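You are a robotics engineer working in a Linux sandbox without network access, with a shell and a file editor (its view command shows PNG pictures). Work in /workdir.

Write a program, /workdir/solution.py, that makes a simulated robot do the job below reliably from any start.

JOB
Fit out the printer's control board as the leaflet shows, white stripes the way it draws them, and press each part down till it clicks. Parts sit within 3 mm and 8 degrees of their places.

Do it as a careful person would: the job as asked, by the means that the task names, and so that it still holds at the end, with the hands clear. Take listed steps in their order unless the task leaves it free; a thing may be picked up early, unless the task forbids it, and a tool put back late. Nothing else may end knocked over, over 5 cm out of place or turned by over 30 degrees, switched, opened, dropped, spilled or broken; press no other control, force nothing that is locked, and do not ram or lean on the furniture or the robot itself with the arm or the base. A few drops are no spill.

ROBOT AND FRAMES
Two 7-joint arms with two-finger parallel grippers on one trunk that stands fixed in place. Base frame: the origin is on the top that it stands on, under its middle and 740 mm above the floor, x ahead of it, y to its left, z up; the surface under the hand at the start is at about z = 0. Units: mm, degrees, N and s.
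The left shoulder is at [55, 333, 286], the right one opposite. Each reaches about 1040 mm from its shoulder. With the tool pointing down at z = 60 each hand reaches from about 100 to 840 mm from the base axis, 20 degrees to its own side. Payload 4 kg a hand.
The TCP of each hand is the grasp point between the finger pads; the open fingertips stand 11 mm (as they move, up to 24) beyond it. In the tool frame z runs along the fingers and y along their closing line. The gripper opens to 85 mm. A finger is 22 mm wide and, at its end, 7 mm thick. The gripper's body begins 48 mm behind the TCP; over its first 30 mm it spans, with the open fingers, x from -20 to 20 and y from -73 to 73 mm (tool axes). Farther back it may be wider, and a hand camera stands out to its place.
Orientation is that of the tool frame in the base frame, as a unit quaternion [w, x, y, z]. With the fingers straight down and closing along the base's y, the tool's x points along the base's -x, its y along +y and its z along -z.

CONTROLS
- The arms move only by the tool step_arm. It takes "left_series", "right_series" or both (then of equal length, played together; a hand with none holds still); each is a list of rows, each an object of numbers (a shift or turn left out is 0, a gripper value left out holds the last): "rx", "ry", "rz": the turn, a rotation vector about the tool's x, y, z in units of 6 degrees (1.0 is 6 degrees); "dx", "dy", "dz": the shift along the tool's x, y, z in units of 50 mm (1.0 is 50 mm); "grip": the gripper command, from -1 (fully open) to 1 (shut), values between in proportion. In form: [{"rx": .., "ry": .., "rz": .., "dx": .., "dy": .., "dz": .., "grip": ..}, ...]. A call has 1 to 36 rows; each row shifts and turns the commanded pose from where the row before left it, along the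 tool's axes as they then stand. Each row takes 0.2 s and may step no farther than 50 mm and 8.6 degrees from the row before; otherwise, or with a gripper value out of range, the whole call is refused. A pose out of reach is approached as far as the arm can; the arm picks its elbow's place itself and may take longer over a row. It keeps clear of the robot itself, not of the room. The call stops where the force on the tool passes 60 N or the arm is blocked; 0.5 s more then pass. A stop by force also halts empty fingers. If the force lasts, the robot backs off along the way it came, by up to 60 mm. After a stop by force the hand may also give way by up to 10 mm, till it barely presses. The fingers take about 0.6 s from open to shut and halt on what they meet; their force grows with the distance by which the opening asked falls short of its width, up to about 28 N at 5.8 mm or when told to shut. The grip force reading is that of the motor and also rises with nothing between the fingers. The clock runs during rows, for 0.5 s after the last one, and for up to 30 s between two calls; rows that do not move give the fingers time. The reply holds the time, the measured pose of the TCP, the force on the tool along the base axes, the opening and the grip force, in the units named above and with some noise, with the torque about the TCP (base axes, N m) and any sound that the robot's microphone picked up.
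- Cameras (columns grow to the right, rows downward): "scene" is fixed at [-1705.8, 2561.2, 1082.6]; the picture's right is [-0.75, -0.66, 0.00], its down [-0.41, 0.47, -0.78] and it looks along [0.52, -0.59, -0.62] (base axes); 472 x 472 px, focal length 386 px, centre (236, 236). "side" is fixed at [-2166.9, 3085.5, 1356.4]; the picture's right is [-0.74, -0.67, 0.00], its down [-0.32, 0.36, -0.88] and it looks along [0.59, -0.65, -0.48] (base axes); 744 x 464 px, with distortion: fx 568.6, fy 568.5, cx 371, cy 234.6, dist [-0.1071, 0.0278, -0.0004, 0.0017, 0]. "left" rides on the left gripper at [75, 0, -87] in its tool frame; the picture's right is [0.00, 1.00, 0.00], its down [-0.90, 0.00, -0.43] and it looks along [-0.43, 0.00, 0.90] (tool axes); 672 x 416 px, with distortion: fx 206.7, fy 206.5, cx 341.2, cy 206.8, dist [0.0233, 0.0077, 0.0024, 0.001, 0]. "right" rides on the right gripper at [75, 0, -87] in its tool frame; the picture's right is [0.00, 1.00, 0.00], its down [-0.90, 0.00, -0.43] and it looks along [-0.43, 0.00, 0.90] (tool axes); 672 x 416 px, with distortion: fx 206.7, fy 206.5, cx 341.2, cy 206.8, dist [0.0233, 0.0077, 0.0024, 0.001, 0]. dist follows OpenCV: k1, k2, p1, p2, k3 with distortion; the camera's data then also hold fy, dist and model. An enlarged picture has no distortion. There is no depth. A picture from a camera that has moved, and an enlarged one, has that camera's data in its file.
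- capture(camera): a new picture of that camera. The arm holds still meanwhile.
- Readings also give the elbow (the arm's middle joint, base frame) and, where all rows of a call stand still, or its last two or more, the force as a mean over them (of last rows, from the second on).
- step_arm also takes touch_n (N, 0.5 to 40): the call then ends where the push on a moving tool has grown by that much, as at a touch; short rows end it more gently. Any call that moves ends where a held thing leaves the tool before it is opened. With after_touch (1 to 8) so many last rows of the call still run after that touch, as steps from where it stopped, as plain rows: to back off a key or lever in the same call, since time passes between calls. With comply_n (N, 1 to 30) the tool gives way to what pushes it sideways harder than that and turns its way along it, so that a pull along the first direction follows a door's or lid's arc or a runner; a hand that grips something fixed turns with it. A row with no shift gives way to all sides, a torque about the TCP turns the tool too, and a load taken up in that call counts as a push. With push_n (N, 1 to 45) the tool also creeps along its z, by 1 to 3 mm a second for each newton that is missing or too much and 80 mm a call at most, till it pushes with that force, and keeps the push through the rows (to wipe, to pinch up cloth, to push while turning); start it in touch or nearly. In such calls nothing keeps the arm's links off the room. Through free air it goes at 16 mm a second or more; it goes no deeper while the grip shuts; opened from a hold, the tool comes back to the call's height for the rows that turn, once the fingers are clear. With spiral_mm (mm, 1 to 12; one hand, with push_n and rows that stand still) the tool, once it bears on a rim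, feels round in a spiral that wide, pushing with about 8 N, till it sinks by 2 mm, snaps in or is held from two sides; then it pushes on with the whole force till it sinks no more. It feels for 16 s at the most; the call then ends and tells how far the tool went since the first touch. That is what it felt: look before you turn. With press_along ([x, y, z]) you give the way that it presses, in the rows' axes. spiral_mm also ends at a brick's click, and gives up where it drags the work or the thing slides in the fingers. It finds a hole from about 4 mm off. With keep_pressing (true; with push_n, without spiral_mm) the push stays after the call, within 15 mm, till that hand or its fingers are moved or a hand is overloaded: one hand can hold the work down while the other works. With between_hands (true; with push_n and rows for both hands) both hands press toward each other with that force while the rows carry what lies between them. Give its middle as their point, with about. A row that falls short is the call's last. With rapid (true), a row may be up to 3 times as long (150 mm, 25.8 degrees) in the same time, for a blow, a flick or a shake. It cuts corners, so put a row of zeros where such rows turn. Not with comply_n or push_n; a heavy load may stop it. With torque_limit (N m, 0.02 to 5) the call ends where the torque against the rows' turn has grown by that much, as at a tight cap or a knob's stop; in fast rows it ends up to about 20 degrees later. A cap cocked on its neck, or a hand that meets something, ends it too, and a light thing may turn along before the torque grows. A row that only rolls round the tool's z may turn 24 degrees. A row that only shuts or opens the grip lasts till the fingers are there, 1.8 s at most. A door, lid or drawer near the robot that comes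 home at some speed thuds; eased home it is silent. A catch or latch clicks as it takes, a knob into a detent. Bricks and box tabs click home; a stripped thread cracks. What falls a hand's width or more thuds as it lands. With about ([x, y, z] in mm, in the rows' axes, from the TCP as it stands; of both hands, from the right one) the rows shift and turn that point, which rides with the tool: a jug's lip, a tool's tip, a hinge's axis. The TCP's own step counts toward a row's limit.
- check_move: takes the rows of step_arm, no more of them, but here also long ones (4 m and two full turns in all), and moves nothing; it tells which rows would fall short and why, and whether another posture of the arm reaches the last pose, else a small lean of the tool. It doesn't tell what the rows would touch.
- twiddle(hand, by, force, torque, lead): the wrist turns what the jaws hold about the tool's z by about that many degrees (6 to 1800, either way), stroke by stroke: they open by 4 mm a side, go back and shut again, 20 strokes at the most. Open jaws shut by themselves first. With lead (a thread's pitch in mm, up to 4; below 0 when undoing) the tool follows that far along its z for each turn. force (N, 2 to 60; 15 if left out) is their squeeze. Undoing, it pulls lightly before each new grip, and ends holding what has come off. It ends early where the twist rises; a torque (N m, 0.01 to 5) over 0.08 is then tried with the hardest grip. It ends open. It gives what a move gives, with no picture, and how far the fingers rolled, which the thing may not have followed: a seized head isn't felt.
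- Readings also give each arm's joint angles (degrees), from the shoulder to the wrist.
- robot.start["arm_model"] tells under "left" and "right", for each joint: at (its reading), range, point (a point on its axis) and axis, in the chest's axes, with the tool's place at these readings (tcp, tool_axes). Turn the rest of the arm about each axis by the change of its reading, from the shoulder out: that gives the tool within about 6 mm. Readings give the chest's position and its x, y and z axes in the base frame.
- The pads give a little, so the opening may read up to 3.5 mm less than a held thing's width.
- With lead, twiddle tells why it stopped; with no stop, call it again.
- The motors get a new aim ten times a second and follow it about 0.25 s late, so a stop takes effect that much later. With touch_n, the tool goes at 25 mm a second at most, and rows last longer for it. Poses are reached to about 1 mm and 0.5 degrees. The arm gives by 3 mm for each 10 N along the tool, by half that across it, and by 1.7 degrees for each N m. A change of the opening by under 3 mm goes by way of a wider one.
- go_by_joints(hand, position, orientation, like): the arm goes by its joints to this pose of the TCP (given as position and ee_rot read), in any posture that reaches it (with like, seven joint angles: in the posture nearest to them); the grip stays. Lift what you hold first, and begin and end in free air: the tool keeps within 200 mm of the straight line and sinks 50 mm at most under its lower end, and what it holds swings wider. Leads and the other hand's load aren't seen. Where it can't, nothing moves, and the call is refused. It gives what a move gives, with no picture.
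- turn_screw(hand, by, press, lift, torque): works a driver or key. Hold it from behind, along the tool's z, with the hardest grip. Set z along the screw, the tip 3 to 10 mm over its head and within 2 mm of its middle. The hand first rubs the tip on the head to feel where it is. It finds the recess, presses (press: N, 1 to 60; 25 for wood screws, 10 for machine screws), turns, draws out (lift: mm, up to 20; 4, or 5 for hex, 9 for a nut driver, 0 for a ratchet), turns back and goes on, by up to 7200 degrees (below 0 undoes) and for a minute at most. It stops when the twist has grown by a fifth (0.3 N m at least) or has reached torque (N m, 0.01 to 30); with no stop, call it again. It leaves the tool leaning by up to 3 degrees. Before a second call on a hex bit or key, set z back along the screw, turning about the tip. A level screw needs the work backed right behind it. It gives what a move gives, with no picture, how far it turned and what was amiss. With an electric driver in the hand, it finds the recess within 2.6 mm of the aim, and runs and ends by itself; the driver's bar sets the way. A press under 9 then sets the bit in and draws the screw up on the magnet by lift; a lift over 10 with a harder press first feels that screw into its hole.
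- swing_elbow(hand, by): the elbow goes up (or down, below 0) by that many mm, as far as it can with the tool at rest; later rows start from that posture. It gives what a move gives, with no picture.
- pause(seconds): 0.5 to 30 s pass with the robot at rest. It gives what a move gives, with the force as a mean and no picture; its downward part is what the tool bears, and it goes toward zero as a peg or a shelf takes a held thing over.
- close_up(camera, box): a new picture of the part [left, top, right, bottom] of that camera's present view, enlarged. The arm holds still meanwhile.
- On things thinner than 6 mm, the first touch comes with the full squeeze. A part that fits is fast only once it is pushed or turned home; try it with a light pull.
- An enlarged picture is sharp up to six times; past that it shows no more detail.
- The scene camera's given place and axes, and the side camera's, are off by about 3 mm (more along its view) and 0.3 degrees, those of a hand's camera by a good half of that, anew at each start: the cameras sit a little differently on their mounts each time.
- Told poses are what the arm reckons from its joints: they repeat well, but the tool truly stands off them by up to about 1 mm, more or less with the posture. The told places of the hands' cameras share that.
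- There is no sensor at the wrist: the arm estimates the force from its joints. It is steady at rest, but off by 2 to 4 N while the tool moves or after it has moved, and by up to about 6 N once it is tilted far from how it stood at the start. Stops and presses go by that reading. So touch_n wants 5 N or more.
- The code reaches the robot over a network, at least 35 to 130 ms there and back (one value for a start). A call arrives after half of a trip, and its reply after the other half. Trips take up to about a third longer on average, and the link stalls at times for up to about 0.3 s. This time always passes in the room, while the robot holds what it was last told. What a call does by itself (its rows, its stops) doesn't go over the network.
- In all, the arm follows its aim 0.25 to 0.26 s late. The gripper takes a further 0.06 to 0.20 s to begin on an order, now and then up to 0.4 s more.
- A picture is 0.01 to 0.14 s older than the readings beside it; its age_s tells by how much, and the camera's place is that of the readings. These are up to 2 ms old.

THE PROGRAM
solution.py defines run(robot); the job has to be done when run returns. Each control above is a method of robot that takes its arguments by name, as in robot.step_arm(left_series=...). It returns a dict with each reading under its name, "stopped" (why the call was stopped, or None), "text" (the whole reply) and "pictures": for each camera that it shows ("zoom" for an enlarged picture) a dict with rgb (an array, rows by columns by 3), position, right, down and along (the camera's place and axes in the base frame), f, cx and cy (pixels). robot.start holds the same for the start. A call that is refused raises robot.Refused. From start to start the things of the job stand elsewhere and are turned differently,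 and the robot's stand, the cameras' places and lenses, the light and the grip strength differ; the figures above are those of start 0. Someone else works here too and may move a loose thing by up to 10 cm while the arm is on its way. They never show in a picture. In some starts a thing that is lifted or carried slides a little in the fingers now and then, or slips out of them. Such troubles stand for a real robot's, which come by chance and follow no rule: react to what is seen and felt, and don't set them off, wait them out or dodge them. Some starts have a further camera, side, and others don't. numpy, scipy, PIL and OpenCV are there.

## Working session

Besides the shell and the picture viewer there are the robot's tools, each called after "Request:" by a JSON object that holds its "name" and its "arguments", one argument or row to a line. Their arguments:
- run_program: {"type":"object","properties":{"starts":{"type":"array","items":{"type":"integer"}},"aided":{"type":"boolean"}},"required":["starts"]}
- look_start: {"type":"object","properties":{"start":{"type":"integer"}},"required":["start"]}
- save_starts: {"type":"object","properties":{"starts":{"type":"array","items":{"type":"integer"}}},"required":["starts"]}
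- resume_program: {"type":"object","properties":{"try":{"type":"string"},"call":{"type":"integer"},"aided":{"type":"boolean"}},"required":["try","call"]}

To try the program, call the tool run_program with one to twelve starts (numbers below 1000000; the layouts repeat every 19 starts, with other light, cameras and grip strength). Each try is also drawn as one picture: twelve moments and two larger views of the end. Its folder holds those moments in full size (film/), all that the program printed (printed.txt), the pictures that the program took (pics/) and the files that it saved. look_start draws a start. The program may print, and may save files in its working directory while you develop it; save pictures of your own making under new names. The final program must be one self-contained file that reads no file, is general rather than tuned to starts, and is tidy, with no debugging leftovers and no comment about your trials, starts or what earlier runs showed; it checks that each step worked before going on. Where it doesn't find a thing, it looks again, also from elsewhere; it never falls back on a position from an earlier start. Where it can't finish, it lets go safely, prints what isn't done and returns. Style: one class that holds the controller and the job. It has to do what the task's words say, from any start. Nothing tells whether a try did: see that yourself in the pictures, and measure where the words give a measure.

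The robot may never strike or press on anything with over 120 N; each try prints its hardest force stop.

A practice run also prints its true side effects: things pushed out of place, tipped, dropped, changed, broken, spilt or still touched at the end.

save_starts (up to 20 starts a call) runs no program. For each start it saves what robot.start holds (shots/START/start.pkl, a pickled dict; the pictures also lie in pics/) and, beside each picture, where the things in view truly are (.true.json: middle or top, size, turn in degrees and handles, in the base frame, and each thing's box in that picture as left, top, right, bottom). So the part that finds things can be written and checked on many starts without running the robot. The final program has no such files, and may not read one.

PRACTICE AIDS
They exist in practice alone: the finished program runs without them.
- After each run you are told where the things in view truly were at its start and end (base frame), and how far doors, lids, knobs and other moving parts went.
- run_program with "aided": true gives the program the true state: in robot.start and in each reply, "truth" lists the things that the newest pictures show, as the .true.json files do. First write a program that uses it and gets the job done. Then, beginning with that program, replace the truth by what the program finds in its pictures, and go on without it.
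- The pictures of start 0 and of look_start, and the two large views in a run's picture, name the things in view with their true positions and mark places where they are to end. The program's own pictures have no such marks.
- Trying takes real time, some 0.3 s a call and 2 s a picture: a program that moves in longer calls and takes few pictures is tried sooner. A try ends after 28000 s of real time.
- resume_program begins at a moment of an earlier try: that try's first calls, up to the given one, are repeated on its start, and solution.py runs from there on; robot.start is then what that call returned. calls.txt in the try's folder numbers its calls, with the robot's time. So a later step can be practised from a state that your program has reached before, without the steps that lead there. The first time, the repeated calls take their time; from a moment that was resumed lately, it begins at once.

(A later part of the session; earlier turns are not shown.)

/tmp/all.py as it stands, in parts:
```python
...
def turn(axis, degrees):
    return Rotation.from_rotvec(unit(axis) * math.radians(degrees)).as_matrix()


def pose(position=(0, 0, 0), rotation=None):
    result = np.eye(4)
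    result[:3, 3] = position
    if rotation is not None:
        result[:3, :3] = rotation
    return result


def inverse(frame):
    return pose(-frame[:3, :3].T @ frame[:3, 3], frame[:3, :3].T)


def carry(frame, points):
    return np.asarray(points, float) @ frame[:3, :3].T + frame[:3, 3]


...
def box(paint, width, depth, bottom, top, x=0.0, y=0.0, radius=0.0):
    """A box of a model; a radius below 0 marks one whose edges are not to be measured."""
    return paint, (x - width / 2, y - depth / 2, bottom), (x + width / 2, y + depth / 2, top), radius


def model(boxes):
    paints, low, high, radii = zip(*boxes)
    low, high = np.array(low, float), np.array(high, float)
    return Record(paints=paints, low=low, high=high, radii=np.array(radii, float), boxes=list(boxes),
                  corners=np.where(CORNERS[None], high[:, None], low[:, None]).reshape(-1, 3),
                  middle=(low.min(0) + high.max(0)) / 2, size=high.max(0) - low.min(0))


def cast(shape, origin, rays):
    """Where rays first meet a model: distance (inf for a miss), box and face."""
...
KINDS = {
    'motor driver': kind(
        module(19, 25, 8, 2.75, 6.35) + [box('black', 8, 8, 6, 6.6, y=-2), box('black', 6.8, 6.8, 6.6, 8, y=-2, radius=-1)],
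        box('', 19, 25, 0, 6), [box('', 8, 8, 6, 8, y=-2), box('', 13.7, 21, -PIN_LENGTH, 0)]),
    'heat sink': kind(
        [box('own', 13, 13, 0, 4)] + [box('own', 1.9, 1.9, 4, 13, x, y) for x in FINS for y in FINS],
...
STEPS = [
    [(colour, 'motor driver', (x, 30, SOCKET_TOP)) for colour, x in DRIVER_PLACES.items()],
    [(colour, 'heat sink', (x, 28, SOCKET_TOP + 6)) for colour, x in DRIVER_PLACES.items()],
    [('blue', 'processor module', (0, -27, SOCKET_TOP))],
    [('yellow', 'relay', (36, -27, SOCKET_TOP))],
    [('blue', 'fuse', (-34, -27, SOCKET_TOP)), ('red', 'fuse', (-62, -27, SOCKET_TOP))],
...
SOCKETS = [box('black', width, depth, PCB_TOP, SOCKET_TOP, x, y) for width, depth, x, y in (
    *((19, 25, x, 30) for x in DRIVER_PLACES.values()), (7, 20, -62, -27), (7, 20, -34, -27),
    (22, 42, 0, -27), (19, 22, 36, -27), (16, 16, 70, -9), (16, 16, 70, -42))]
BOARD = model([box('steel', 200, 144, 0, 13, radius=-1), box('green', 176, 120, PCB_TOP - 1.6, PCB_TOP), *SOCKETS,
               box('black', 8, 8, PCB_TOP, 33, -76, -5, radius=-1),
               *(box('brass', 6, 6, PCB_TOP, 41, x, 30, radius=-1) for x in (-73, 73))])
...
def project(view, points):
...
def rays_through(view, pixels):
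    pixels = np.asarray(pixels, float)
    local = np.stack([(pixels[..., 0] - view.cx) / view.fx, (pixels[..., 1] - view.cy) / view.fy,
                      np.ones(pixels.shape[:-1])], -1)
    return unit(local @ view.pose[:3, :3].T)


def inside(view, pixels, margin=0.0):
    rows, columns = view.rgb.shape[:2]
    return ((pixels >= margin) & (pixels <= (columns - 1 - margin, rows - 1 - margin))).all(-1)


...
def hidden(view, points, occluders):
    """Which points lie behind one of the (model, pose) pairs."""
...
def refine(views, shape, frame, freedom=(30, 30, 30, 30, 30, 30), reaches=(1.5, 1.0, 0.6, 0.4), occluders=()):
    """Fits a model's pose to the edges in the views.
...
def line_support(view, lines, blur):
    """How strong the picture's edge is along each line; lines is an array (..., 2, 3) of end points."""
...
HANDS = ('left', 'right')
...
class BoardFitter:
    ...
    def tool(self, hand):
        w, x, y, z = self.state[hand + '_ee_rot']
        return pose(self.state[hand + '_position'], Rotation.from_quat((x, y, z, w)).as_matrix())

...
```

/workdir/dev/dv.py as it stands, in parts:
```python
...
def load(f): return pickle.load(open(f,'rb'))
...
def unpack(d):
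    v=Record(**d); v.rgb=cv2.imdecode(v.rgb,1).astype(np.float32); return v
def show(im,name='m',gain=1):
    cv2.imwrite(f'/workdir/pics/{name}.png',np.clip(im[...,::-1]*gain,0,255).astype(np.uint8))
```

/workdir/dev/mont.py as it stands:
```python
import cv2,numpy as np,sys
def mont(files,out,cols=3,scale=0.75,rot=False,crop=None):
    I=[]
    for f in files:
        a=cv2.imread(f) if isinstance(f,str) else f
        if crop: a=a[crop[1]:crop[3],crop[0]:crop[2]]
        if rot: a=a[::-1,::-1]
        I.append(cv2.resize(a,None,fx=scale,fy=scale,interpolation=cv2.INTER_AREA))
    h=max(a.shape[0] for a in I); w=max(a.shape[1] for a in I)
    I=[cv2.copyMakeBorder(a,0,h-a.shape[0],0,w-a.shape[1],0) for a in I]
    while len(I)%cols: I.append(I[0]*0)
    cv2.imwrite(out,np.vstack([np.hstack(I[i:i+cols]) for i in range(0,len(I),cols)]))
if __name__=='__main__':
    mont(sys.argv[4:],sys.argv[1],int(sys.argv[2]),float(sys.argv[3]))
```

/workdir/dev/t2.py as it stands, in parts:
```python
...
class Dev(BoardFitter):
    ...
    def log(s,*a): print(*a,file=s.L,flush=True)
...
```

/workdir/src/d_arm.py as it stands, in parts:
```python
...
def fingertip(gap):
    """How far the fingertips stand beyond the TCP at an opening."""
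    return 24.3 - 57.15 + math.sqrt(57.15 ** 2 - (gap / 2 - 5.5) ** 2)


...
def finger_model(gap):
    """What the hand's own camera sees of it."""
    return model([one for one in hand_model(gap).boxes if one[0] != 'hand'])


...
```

```bash
cd /workdir && cat runs/015_start19/log.txt | sed "s/{'chest.*//" | grep -v "^left_\|^right_\|^chest\|^at\|^lift\|^grip\|^travel" | cut -c1-200 | head -170
```

```text
layout 0
mount [0.25 0.74 0.86]
[-1.29 -0.74 -0.44]
===== red motor driver
1.7612370530793533 left [-1.    0.    0.    0.    0.   -1.    0.    0.   26.16]
fit [ 0.1   0.8  -0.06] [0.04 0.   0.15] 0.992866158362859
free fit [-0.02  0.13 -0.23] [ 0.37 -0.1  -0.07] 0.9921217052420453
hold [ 0.1  -0.09  0.17] [ 0.03 -0.45 -0.04] 0.9831410459675711
board [-0.04  0.01  0.47] [0.05 0.   0.17] 0.5620813938785739 0.4378323866891173
hold [ 0.06 -0.01 -0.07] [0.1  0.01 0.06] 0.9413549651678952
board [0.37 0.27 0.09] [0.03 0.   0.02] 0.5654486537500499 0.5151189252481787
in 8 [0.17 0.45 7.57] [0.1 0.3 0.6] 18.7 None []
in 5 [0.17 0.45 4.77] [-0.9 -0.6  1. ] 18.7 None []
in 2 [0.11 0.17 2.17] [-0.4  1.3  1. ] 18.7 None []
in -1 [0.27 0.28 0.57] [-1.3  0.9  3.7] 18.7 None []
in -4 [-0.14  0.29 -0.42] [-1.3 -1.   9.3] 18.7 None ['heard: snap']
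in -7 [-0.17  0.23 -0.43] [-2.6 -1.3 17.4] 18.7 None []
in -10 [-0.17  0.23 -0.53] [-4.2 -2.1 25.5] 18.7 None time: 43.6
left joints allow a turn about the tool's z of: [180.0, -310.0]
in -13 [-0.11  0.19 -0.63] [-6.7 -2.1 32.9] 18.7 None []
in -16 [-0.03  0.34 -2.03] [-7.6 -2.6 37.4] 18.7 None []
in -4 [-0.03  0.25 -2.13] [-2.7 -0.1  7.5] 18.7 None []
in 0 [-0.03  0.25 -2.03] [-0.9  1.2 -4.3] 18.7 None []
in 2 [-0.06  0.42  2.17] [-0.2 -1.3 -1.6] 18.7 None ['heard: pop']
in 4 [0.19 0.23 4.17] [ 0.1 -0.3 -0.1] 18.7 None []
in 6 [0.25 0.14 6.17] [-1.3  0.7 -0.7] 18.7 None []
in 8 [0.31 0.06 8.27] [ 1.4 -0.1 -0.3] 18.7 None []
in 10 [ 0.09  0.4  10.17] [-0.1  0.8 -0.6] 18.7 None []
in 4 [ 0.04 -0.01  4.07] [-1.4 -0.5  2.1] 18.7 None []
in 0 [0.1  0.27 0.07] [-0.5  0.8  2.3] 18.7 None []
in -4 [ 0.    0.38 -2.33] [-3.4  0.2  5.7] 18.7 None ['heard: snap']
in -8 [ 0.    0.38 -2.33] [-4.1 -1.3 17.6] 18.7 None []
in -12 [ 0.    0.38 -2.33] [-5.8 -2.3 27.7] 18.7 None []
{'name': 'red motor driver', 'centre': [331.0, 492.0, 32.0], 'size': [19.0, 25.0, 14.0], 'yaw': 57.0, 'tilt': 0, 'foot_top_z': [25.0, 39.0]}
open t 60.1 p [331.8 492.2  54.9] F [-0.1  0.5  0.7] gap 22.9 0.1 None 
{'name': 'red motor driver', 'centre': [331.0, 492.0, 32.0], 'size': [19.0, 25.0, 14.0], 'yaw': 57.0, 'tilt': 0, 'foot_top_z': [25.0, 39.0]} [331.89 492.04  31.16]
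===== red heat sink
1.097649920729258 left [-1.    0.    0.    0.    0.   -1.    0.    0.   26.99]
fit [-0.44  0.6  -0.57] [0.   0.01 0.29] 0.9118620754059962
free fit [-0.14 -0.14 -0.42] [ 0.03  0.04 -0.01] 0.9150882609688591
hold [0.17 0.43 0.52] [0.21 0.62 0.11] 0.823021489538183
board [-0.06  0.18 -0.14] [0.01 0.01 0.07] 0.6080533317045611 0.370076817147748
hold [ 0.18 -0.   -0.26] [-0.03 -0.35 -0.1 ] 0.8562746178246394
board [-0.22 -0.2  -0.51] [ 0.03  0.   -0.02] 0.5967699651704697 -0.15118112361850988
in 8 [ 0.14 -0.33  8.05] [-0.4 -0.2  1.9] 12.7 None []
in 5 [-0.03 -0.44  4.85] [0.2 0.4 1.4] 12.7 None []
in 2 [-0.01 -0.3   1.75] [-0.2  0.2  1.4] 12.7 None []
in -1 [0.01 0.   0.35] [-1.2  0.4  6.2] 12.7 None ['heard: snap']
in -4 [0.01 0.   0.25] [-2.2 -0.7 14.8] 12.7 None []
in -7 [0.01 0.   0.25] [-2.9 -1.3 19. ] 12.7 None []
in -10 [ 0.08 -0.04  0.25] [-4.1 -1.7 26.3] 12.7 None time: 86.5
left joints allow a turn about the tool's z of: [180.0, -310.0]
in -13 [ 0.08 -0.04  0.05] [-5.  -2.6 33.2] 12.7 None []
in -16 [ 0.16  0.02 -0.75] [-5.6 -3.  39.9] 12.7 None []
in -4 [ 0.04  0.14 -0.85] [-1.  -0.3  9.9] 12.7 None []
in 0 [ 0.13  0.19 -0.85] [0.4 0.9 1.3] 12.7 None []
in 2 [0.17 0.16 1.75] [ 0.1  1.1 -0.5] 12.7 None ['heard: pop']
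in 4 [0.1  0.06 3.45] [ 0.2 -0.5  0.3] 12.7 None []
in 6 [-0.22  0.21  5.75] [-1.  -0.4  0.5] 12.7 None []
in 8 [-0.09 -0.18  7.75] [-0.6  0.1  0.3] 12.7 None []
in 10 [ 0.17 -0.02  9.75] [-0.2  0.   0.4] 12.7 None []
in 4 [0.2  0.21 3.75] [ 0.9 -0.3  1.5] 12.7 None []
in 0 [ 0.18 -0.25  0.35] [0.3 1.5 2.6] 12.7 None []
in -4 [-0.01  0.22 -0.75] [-0.5 -0.3  9.6] 12.7 None ['heard: snap']
in -8 [ 0.04  0.24 -0.75] [-2.6 -1.2 19.7] 13.3 None []
in -12 [ 0.04  0.24 -0.75] [-4.6 -2.5 30. ] 12.7 None []
{'name': 'red heat sink', 'centre': [333.0, 491.0, 44.0], 'size': [13.0, 13.0, 13.0], 'yaw': 57.0, 'tilt': 1, 'foot_top_z': [37.0, 50.0]}
open t 102.8 p [332.7 491.1  63. ] F [0.  0.4 0. ] gap 16.9 0.1 None 
{'name': 'red heat sink', 'centre': [333.0, 491.0, 44.0], 'size': [13.0, 13.0, 13.0], 'yaw': 57.0, 'tilt': 0, 'foot_top_z': [37.0, 50.0]} [333.28 490.92  36.51]
===== blue processor module
3.0168610723079263 left [ 1.    0.    0.    0.    0.   -1.    0.    0.   26.03]
fit [ 0.28  0.49 -0.3 ] [0.   0.01 0.16] 0.8436811422690575
free fit [-0.06  0.05 -0.15] [0.03 0.14 0.01] 0.8353554171465649
hold [0.17 0.27 0.09] [ 0.23 -0.33  0.37] 0.042672755022242256
board [ 0.32 -0.42  0.52] [-0.11  0.06  0.03] 0.6255751355418852 0.3680976537160243
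hold [-0.05 -0.38 -0.  ] [-0.35  0.06 -0.69] 0.05716612036726026
board [ 0.   -0.07  0.14] [-0.06  0.04 -0.03] 0.6270832716208949 0.5055765449329723
in 8 [0.06 0.21 8.44] [ 0.4 -2.2  3.4] 0.0 None []
in 5 [-0.02  0.15  5.04] [0.4 0.7 1.6] 0.0 None []
in 2 [ 0.32 -0.    2.44] [-0.1 -0.6  1.6] 0.0 None []
in -1 [-0.12  0.31 -0.36] [-0.4  0.8  0.9] 0.0 None []
in -4 [ 0.18  0.19 -2.66] [-1.5  1.2  4. ] 0.0 None []
in -7 [ 0.19  0.14 -2.66] [-2.1 -0.6 11.6] 0.0 None []
in -10 [ 0.19  0.14 -2.76] [-3.6 -1.2 19.2] 0.0 None time: 135.6
left joints allow a turn about the tool's z of: [360.0, -120.0]
in -13 [ 0.19  0.14 -2.76] [-4.5 -1.7 26.6] 0.0 None []
in -16 [ 0.24  0.16 -2.76] [-6.2 -2.6 34. ] 0.0 None []
in -4 [ 0.18  0.1  -2.66] [-0.3 -1.   4.9] 0.0 None []
in 0 [ 0.1   0.33 -0.06] [ 0.8 -0.6 -0.1] 0.0 None []
in 2 [ 0.38 -0.14  2.74] [-0.3 -0.1 -0.3] 0.0 None []
in 4 [0.15 0.25 4.44] [-0.4 -0.6  1.3] 0.0 None []
in 6 [0.53 0.03 5.94] [ 0.   1.  -0.6] 0.0 None []
in 8 [0.39 0.06 8.44] [-1.   0.3  0. ] 0.0 None []
in 10 [ 0.25  0.09 10.34] [-0.2  0.5 -0.9] 0.0 None []
in 4 [ 0.64 -0.14  3.74] [ 0.4 -0.2  1.2] 0.0 None []
in 0 [ 0.37 -0.09  0.04] [-0.9 -0.2  0.8] 0.0 None []
in -4 [ 0.45 -0.33 -2.86] [-0.9 -0.4  4.4] 0.0 None []
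in -8 [ 0.52 -0.36 -2.86] [-2.6 -0.9 14.9] 0.0 None []
in -12 [ 0.52 -0.36 -2.96] [-4.5 -1.7 24.3] 0.0 None []
{'name': 'processor module', 'centre': [396.0, 489.0, 32.0], 'size': [22.0, 42.0, 15.0], 'yaw': 61.0, 'tilt': 62, 'foot_top_z': [19.0, 45.0]}
open t 152.0 p [372.6 447.6  54.5] F [ 0.4 -0.8  1.4] gap 26.0 0.0 None 
{'name': 'processor module', 'centre': [396.0, 489.0, 32.0], 'size': [22.0, 42.0, 15.0], 'yaw': 61.0, 'tilt': 62, 'foot_top_z': [19.0, 45.0]} [371.19 447.23  31.07]
===== grey terminal plug
0.9109487642374554 left [ 1.    0.    0.    0.    0.   -1.    0.    0.   26.85]
fit [ 0.09  0.04 -0.77] [ 0.   -0.    0.03] 0.8544362379566838
free fit [-0.27  0.26 -1.2 ] [-0.64 -0.96 -0.13] 0.893611093238873
hold [-0.22 -0.11  0.38] [ 0.19  1.55 -0.29] 0.8835345120129933
board [-0.09  0.02 -0.05] [-0.01 -0.    0.03] 0.6409955796053771 0.46317197993011905
hold [ 0.04  0.4  -0.1 ] [-1.27  0.01  0.47] 0.9285180259046452
board [ 0.15  0.46 -0.01] [-0.05  0.   -0.01] 0.7514857405847569 0.4967960429787203
in 8 [-0.22 -0.25  8.06] [0.3 0.5 0.9] 16.1 None []
in 5 [ 0.47 -0.6   5.16] [1.2 2.  2.8] 16.1 None []
in 2 [ 0.5  -0.36  3.96] [1.6 2.7 7.1] 16.1 None []
in -1 [ 0.41 -0.77  2.66] [ 0.2  1.8 11.5] 16.1 None []
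in -4 [ 0.5  -0.72 -0.44] [-0.2  0.8 11.3] 16.1 None ['heard: snap']
in -7 [ 0.46 -0.71 -0.74] [-2.2  0.1 18.5] 16.1 None []
in -10 [ 0.46 -0.71 -0.84] [-3.8 -1.1 24.1] 16.1 None time: 186.1
left joints allow a turn about the tool's z of: [360.0, -120.0]
in -13 [ 0.41 -0.7  -0.94] [-5.  -1.7 29.3] 16.1 None []
in -16 [ 0.33 -0.75 -0.84] [-6.2 -2.3 36.3] 16.1 None []
in -4 [ 0.27 -0.77 -0.74] [-1.9  1.  12. ] 16.1 None []
in 0 [ 0.32 -0.78 -0.64] [-0.2  0.9  2.6] 16.1 None []
in 2 [ 0.35 -0.74 -0.54] [ 0.5  1.3 -3. ] 16.1 None []
in 4 [-0.04 -0.51  1.86] [ 2.1  1.1 -6.8] 16.1 None []
in 6 [-0.49 -0.56  3.96] [-0.6  0.3 -8.1] 16.1 None []
in 8 [-0.85 -0.55  5.96] [-0.2 -0.1 -7.3] 16.1 None []
in 10 [-1.14 -0.27  7.56] [-1.5 -0.5 -6.8] 16.1 None []
in 4 [ 0.46 -0.91  1.76] [-0.3  0.6 -5.7] 16.1 None []
in 0 [ 0.76 -1.09  0.06] [0.5 1.9 0. ] 16.1 None []
in -4 [ 0.81 -1.18 -0.14] [-0.7  1.3  8.7] 16.1 None []
in -8 [ 0.81 -1.08 -0.54] [-2.1  0.2 16.3] 16.1 None []
in -12 [ 0.81 -1.08 -0.74] [-2.8 -1.1 25.6] 16.1 None []
{'name': 'grey terminal plug', 'centre': [394.0, 516.0, 36.0], 'size': [16.0, 16.0, 23.0], 'yaw': 57.0, 'tilt': 1, 'foot_top_z': [25.0, 48.0]}
open t 202.7 p [395.1 516.1  58. ] F [0.4 1.7 3.6] gap 19.5 0.1 None 
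{'name': 'grey terminal plug', 'centre': [395.0, 516.0, 37.0], 'size': [16.0, 16.0, 23.0], 'yaw': 57.0, 'tilt': 1, 'foot_top_z': [25.0, 48.0]} [394.   516.31  30.9 ]
===== pale fan bridge
1.911111840951296 left [ 0.    1.    0.    0.26  0.   -0.97 -2.86  0.   45.69]
fit [-0.26  0.88 -0.38] [ 0.    0.   -0.41] 0.8716920609462712
free fit [-0.21  0.53 -0.65] [ 0.13  0.21 -0.01] 0.9086499595796282
hold [ 1.12 -0.45  0.83] [-0.14 -0.04 -0.15] 0.5221012843489721
board [-0.13 -0.11 -0.06] [ 0.01  0.01 -0.18] 0.5281394410263285 0.43547961249836664
hold [ 0.46 -0.03  0.2 ] [ 0.16 -0.24  0.06] 0.6494053984238505
board [ 0.41  0.   -0.2 ] [ 0.01 -0.   -0.06] 0.49276295376052726 0.2334109533783384
in 8 [-1.26 -0.63  8.15] [1.1 3.2 2.1] 43.9 None []
in 5 [-1.48 -0.32  5.35] [1.1 3.7 2. ] 43.9 None []
in 2 [-1.81 -0.45  1.64] [2.2 3.6 2.5] 43.9 None ['heard: snap']
in -1 [-1.78 -0.41  1.55] [-1.   3.2  9.6] 43.9 None []
in -4 [-1.73 -0.43  1.55] [-2.3  3.3 18.1] 43.9 None []
in -7 [-1.52 -0.44  1.45] [-3.   3.4 25.8] 43.9 None []
in -10 [-1.44 -0.49  1.36] [-4.3  2.7 32.7] 43.9 None time: 251.9
left joints allow a turn about the tool's z of: [270.0, -230.0]
in -13 [-1.4  -0.54  1.26] [-4.9  2.5 40.4] 43.9 None []
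in -16 [-1.56 -0.6  -0.84] [-5.8  2.3 40.4] 43.9 None []
in -4 [-1.56 -0.6  -0.84] [-2.   4.3 12.3] 43.9 None []
in 0 [-1.56 -0.6  -0.84] [-0.5  5.3  2. ] 43.9 None []
in 2 [ 0.08 -0.37  0.66] [0.9 0.9 1.3] 43.9 None ['heard: pop']
in 4 [-0.18 -0.38  2.55] [-0.5  0.4  0. ] 43.9 None []
in 6 [ 0.19 -0.39  4.55] [ 0.1 -0.4  0.5] 43.9 None []
in 8 [ 0.18 -0.33  6.36] [-0.3  0.5  0.7] 43.9 None []
in 10 [ 0.1  -0.38  8.46] [ 0.4  0.2 -0.3] 43.9 None []
in 4 [-0.02 -0.21  2.66] [0.7 0.8 1.8] 43.9 None []
in 0 [-0.23 -0.46 -1.04] [ 0.3 -0.3  1.9] 43.9 None ['heard: snap']
in -4 [-0.23 -0.46 -1.04] [-1.3 -1.  13.3] 43.9 None []
in -8 [-0.23 -0.46 -1.04] [-2.5 -1.6 23.5] 43.9 None []
in -12 [-0.23 -0.46 -1.04] [-3.3 -2.2 31.3] 43.9 None []
{'name': 'fan bridge', 'centre': [323.0, 477.0, 46.0], 'size': [162.0, 44.0, 47.0], 'yaw': -123.0, 'tilt': 0, 'foot_top_z': [22.0, 69.0]}
open t 268.5 p [324.7 479.9  66.9] F [ 0.1 -0.2  2.4] gap 48.4 0.0 None 
{'name': 'fan bridge', 'centre': [323.0, 477.0, 46.0], 'size': [162.0, 44.0, 47.0], 'yaw': -123.0, 'tilt': 0, 'foot_top_z': [22.0, 69.0]} [323.6  478.39  21.86]
```

```bash
cd /workdir
cat > /tmp/a.py <<'E'
exec(open('/workdir/dev/dv.py').read())
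d=load('runs/010_start23/survey.pkl'); V=[unpack(v) for v in d['views'] if v['tag']=='survey']
rows=[]
for k in range(6):
    t=V[4*k:4*k+4]; rows.append(np.vstack([np.hstack([t[0].rgb,t[2].rgb]),np.hstack([t[1].rgb,t[3].rgb])]))
    print([np.median(v.rgb.reshape(-1,3),0) for v in t])
im=np.vstack([np.hstack(rows[:2]),np.hstack(rows[2:4]),np.hstack(rows[4:])])
show(cv2.resize(im,None,fx=.62,fy=.62,interpolation=cv2.INTER_AREA))
E
python3 /tmp/a.py
```

```text
[array([110., 100.,  88.], dtype=float32), array([123., 126., 129.], dtype=float32), array([173., 156., 129.], dtype=float32), array([128., 128., 131.], dtype=float32)]
[array([125., 137., 140.], dtype=float32), array([124., 132., 135.], dtype=float32), array([105., 117., 118.], dtype=float32), array([168., 154., 136.], dtype=float32)]
[array([128., 133., 129.], dtype=float32), array([162., 146., 124.], dtype=float32), array([131., 142., 145.], dtype=float32), array([117., 125., 129.], dtype=float32)]
[array([139., 127., 114.], dtype=float32), array([117., 131., 131.], dtype=float32), array([112., 126., 134.], dtype=float32), array([111., 119., 123.], dtype=float32)]
[array([117., 132., 134.], dtype=float32), array([144., 137., 131.], dtype=float32), array([125., 140., 147.], dtype=float32), array([115., 129., 136.], dtype=float32)]
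[array([119., 134., 140.], dtype=float32), array([120., 133., 138.], dtype=float32), array([130., 145., 136.], dtype=float32), array([124., 131., 123.], dtype=float32)]
```

View /workdir/pics/m.png

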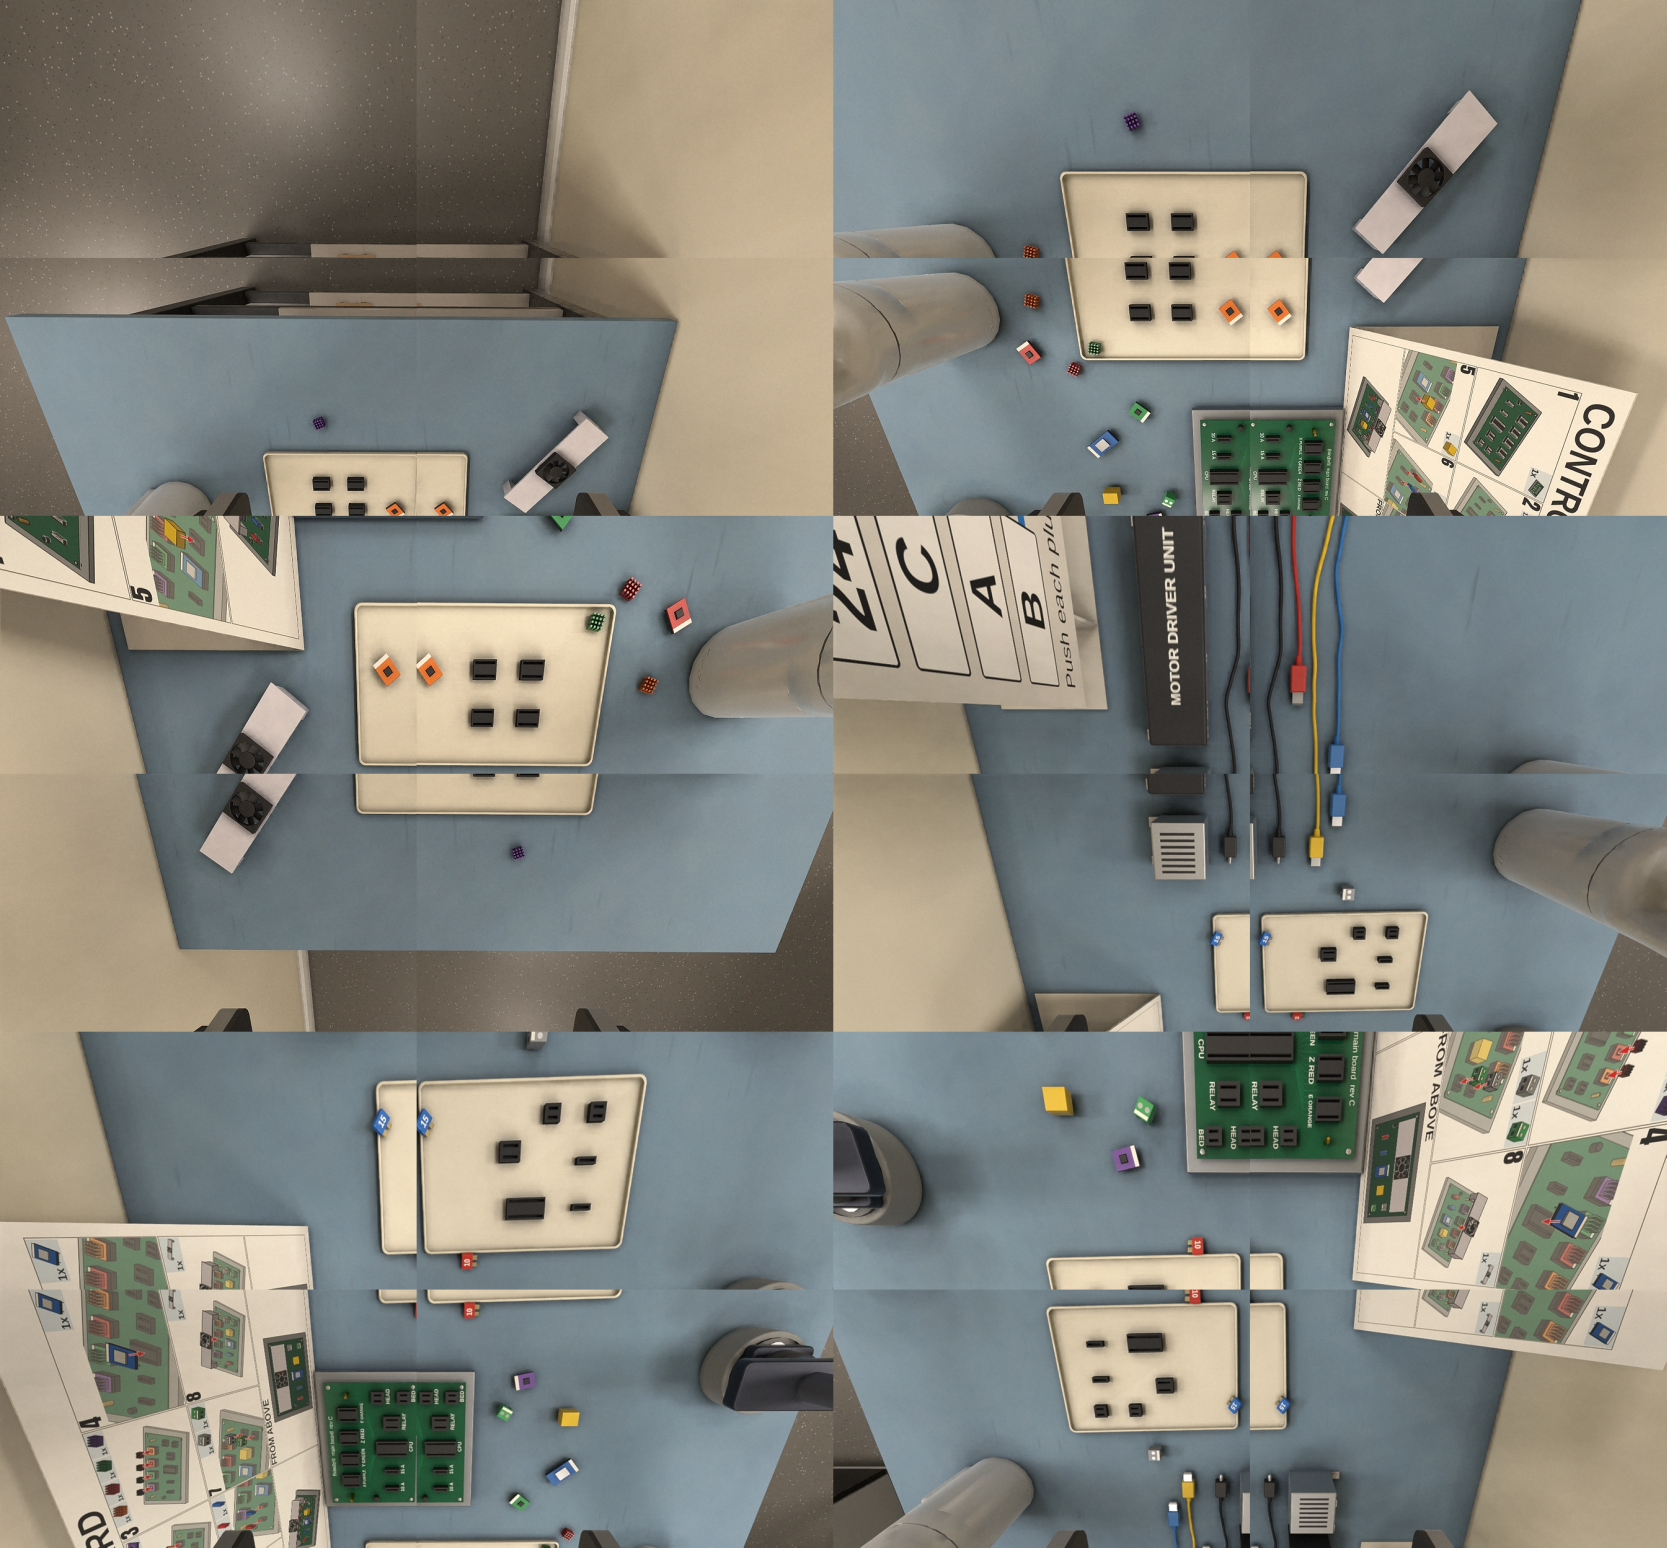

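```bash
cd /workdir && cat > dev/paints.py <<'E'
exec(open('/workdir/dev/dv.py').read())
def tname(c,k): return {'processor module':'processor module','relay':'bed relay','fan bridge':'fan bridge'}.get(k,f'{c} {k}')
def bench_colour(views):
    px=np.log(np.vstack([v.rgb[::8,::8].reshape(-1,3) for v in views])+6); ch=px-px.mean(1,keepdims=True)
    blue=ch[:,2]-ch[:,0]; c=np.median(px[blue>np.percentile(blue,80)],0)
    for _ in range(5):
        m=(np.linalg.norm(ch-(c-c.mean()),axis=1)<.06)&(abs(px.mean(1)-c.mean())<.4); c=np.median(px[m],0)
    return c
def calib(V):
    half,tip=42.6,fingertip(85.2)
    edges = np.array([[(11, half + 1, tip - 2.1), (11, half + 6, tip - 2.1)], [(-6, half, tip), (6, half, tip)]]+ [[(11, half + y, tip - 7), (11, half + y, tip - 23)] for y in (2.15, 7.25)])
    pads = [edges * (1, side, 1) + (-0.87, 0, 0.35) for side in (-1, 1)]; offset=np.zeros(3)
    for step in (0.8, 0.25, 0.06):
        offsets = offset + step * np.array(list(itertools.product(range(-7, 8), repeat=3)))
        support = sum(line_support(view, carry(view.tool, pad + offsets[:, None, None]), max(1, 5 * step)).sum(1) for view, pad in zip(V, pads))
        offset = offsets[support.argmax()]
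    return pose(-offset)
def survey(f):
    d=load(f); A=[unpack(v) for v in d['views'] if v['tag']!='leaflet']; V=[v for v in A if v.tag=='survey']
    for h in HANDS:
        E=calib([v for v in A if v.tag=='finger' and v.hand==h][:2]); c=bench_colour([v for v in V if v.hand==h])
        for v in V:
            if v.hand==h: v.pose=v.tool@E@inverse(v.tool)@v.pose; v.bench=c
    return d,V
def pixels(v,shape,F,n=70):
    q=project(v,carry(F,shape.corners))
    if not inside(v,q).all(): return {}
    lo,hi=q.min(0).astype(int),q.max(0).astype(int)+1; st=max(1,(hi-lo).max()//n)
    g=np.stack(np.meshgrid(np.arange(lo[0],hi[0],st),np.arange(lo[1],hi[1],st)),-1); r=rays_through(v,g).reshape(-1,3)
    dist,w,face=cast(shape,carry(inverse(F),v.pose[:3,3]),r@F[:3,:3]); ok=np.isfinite(dist)
    ok[ok]=~hidden(v,v.pose[:3,3]+r[ok]*dist[ok,None],[(finger_model(v.gap),v.tool)])
    lab=np.where(ok,np.array(shape.paints)[w],'').reshape(g.shape[:2]); c=v.rgb[g[...,1],g[...,0]]
    return {p:c[ndimage.binary_erosion(lab==p)] for p in set(shape.paints)}
FS=sorted(glob.glob('/workdir/runs/01[01]_start*/survey.pkl'))
if __name__=='__main__' and len(sys.argv)>1 and sys.argv[1]=='go':
    S={}
    def add(k,c,v):
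        if len(c): S.setdefault(k,[]).append(np.log(c[np.random.permutation(len(c))[:60]]+6)-v.bench)
    for f in FS:
        d,V=survey(f); print(f[-22:],[np.exp(v.bench).round() for v in V[::12]])
        for st in STEPS:
            for c,k,_ in st:
                t=d['truth'][tname(c,k)]; K=KINDS[k]
                if t['tilt'] not in (0,) and k!='fuse' or (k=='fuse' and t['tilt']!=90): continue
                best=None; W=[v for v in V if inside(v,project(v,np.array(t['centre'])),25)]
                for R in ([turn(Z,t['yaw'])] if k!='fuse' else [turn(Z,t['yaw']+a)@turn(Y,90) for a in (0,90,180,270)]):
                    F,s=refine(W,K.looks,pose(np.array(t['centre'])-R@K.looks.middle,R),(2,2,1,1,1,2),(3,2,1.5))
                    if best is None or s>best[1]: best=F,s
                if best[1]<.5: continue
                for v in W:
                    for p,col in pixels(v,K.looks,best[0]).items(): add(c+' '+k[:4] if p=='own' else p,col,v)
        for n,shape in (('control board',model([box('pcb',176,120,20,21.6),box('rim',200,144,0,13)]+[('socket',*b[1:]) for b in SOCKETS])),('left module tray',model([box('tray',150,220,0,4)])),('right module tray',model([box('tray',150,220,0,4)]))):
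            if n in d['truth']:
                t=d['truth'][n]
                for v in V:
                    for p,col in pixels(v,shape,pose((*t['centre'][:2],0),turn(Z,t['yaw'])),150).items(): add(p,col,v)
    S={k:np.vstack(v) for k,v in S.items()}; pickle.dump(S,open('/workdir/dev/paints.pkl','wb'))
E
python3 dev/paints.py go; cat > /tmp/b.py <<'E'
exec(open('/workdir/dev/dv.py').read())
S=load('/workdir/dev/paints.pkl'); tiles=[]
for k in sorted(S):
    p=S[k]; u=p[:,0]-p[:,1]; v=p[:,2]-p[:,1]; l=p.mean(1); print(f'{k:12}',len(p),np.array([np.median(u),np.median(v),np.median(l)]),np.array([u.std(),v.std(),l.std()]))
    im=np.full((200,400,3),255,np.uint8); col=np.clip(np.exp(p)*(110,130,145),0,255)
    cv2.line(im,(0,120),(400,120),(200,200,200)); cv2.line(im,(80,0),(80,200),(200,200,200)); cv2.line(im,(200,60),(400,60),(200,200,200)); cv2.line(im,(200,0),(200,200),(0,0,0))
    for a,b,c,q in zip(u,v,l,col):
        cv2.circle(im,(int(80+a*65),int(120-b*65)),0,q.tolist(),-1); cv2.circle(im,(int(210+np.hypot(a-.15,b+.1)*90),int(60-c*55)),0,q.tolist(),-1)
    cv2.putText(im,k,(5,15),0,.55,(0,0,0)); tiles.append(cv2.copyMakeBorder(im,1,1,1,1,0))
while len(tiles)%4: tiles.append(tiles[0]*0)
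show(np.vstack([np.hstack(tiles[i:i+4]) for i in range(0,len(tiles),4)]))
E
python3 /tmp/b.py
```

```text
010_start19/survey.pkl [array([129., 120., 113.], dtype=float32), array([ 92., 106., 113.], dtype=float32)]
010_start20/survey.pkl [array([136., 151., 160.], dtype=float32), array([118., 130., 134.], dtype=float32)]
010_start21/survey.pkl [array([108., 130., 141.], dtype=float32), array([ 87., 103., 111.], dtype=float32)]
010_start23/survey.pkl [array([119., 132., 137.], dtype=float32), array([119., 134., 141.], dtype=float32)]
010_start24/survey.pkl [array([122., 147., 161.], dtype=float32), array([109., 129., 146.], dtype=float32)]
010_start25/survey.pkl [array([114., 127., 135.], dtype=float32), array([ 97., 101., 102.], dtype=float32)]
010_start26/survey.pkl [array([112., 127., 132.], dtype=float32), array([ 99., 118., 128.], dtype=float32)]
010_start27/survey.pkl [array([112., 118., 117.], dtype=float32), array([111., 122., 125.], dtype=float32)]
010_start28/survey.pkl [array([107., 120., 127.], dtype=float32), array([109., 122., 129.], dtype=float32)]
010_start29/survey.pkl [array([ 98., 111., 121.], dtype=float32), array([ 88., 100., 108.], dtype=float32)]
010_start30/survey.pkl [array([110., 127., 139.], dtype=float32), array([129., 147., 161.], dtype=float32)]
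010_start31/survey.pkl [array([109., 123., 130.], dtype=float32), array([115., 129., 136.], dtype=float32)]
011_start32/survey.pkl [array([ 99., 113., 119.], dtype=float32), array([109., 124., 130.], dtype=float32)]
011_start33/survey.pkl [array([100., 115., 124.], dtype=float32), array([ 99., 117., 127.], dtype=float32)]
011_start34/survey.pkl [array([127., 148., 158.], dtype=float32), array([119., 141., 151.], dtype=float32)]
011_start35/survey.pkl [array([ 98., 113., 115.], dtype=float32), array([106., 119., 119.], dtype=float32)]
011_start36/survey.pkl [array([131., 148., 151.], dtype=float32), array([132., 147., 148.], dtype=float32)]
011_start37/survey.pkl [array([81., 93., 97.], dtype=float32), array([ 99., 116., 125.], dtype=float32)]
011_start41/survey.pkl [array([117., 133., 143.], dtype=float32), array([111., 120., 130.], dtype=float32)]
black        11030 [ 0.2  -0.13 -0.8 ] [0.29 0.23 0.38]
blue fuse    2640 [-0.24  0.32 -0.13] [0.2  0.16 0.35]
blue proc    2040 [-0.19  0.3  -0.15] [0.13 0.1  0.2 ]
brass        4176 [ 0.19 -0.26  0.28] [0.2  0.17 0.4 ]
green heat   2640 [-0.41 -0.48 -0.79] [0.42 0.32 0.64]
green moto   1860 [-0.47 -0.54 -0.29] [0.14 0.1  0.25]
green term   2520 [-0.39 -0.49 -0.23] [0.21 0.15 0.37]
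grey term    2220 [ 0.15 -0.11  0.11] [0.04 0.04 0.33]
orange heat  2820 [ 0.73 -0.58 -0.66] [0.28 0.44 0.55]
orange moto  2340 [ 0.71 -0.64 -0.03] [0.12 0.17 0.27]
pale fan     1620 [ 0.19 -0.1   0.43] [0.01 0.01 0.15]
pcb          660 [-0.43 -0.43 -0.74] [0.26 0.12 0.34]
print        4271 [ 0.13 -0.05  0.34] [0.34 0.16 0.35]
purple heat  2340 [ 0.41  0.44 -0.78] [0.22 0.29 0.49]
purple moto  2700 [ 0.44  0.43 -0.12] [0.09 0.11 0.18]
red fuse     2220 [ 0.88 -0.18 -0.22] [0.37 0.09 0.39]
red heat     2340 [ 0.94 -0.13 -0.83] [0.49 0.13 0.63]
red moto     2340 [ 1.06 -0.19 -0.32] [0.2  0.05 0.22]
rim          660 [ 0.15 -0.1  -0.07] [0.05 0.04 0.3 ]
socket       660 [ 0.17 -0.13 -0.9 ] [0.2  0.11 0.57]
steel        4530 [ 0.15 -0.11  0.39] [0.11 0.12 0.33]
tray         180 [ 0.2  -0.2   0.42] [0.02 0.04 0.57]
white        13827 [ 0.17 -0.15  0.57] [0.12 0.09 0.29]
yellow rela  2520 [ 0.32 -1.01  0.05] [0.05 0.28 0.3 ]
```

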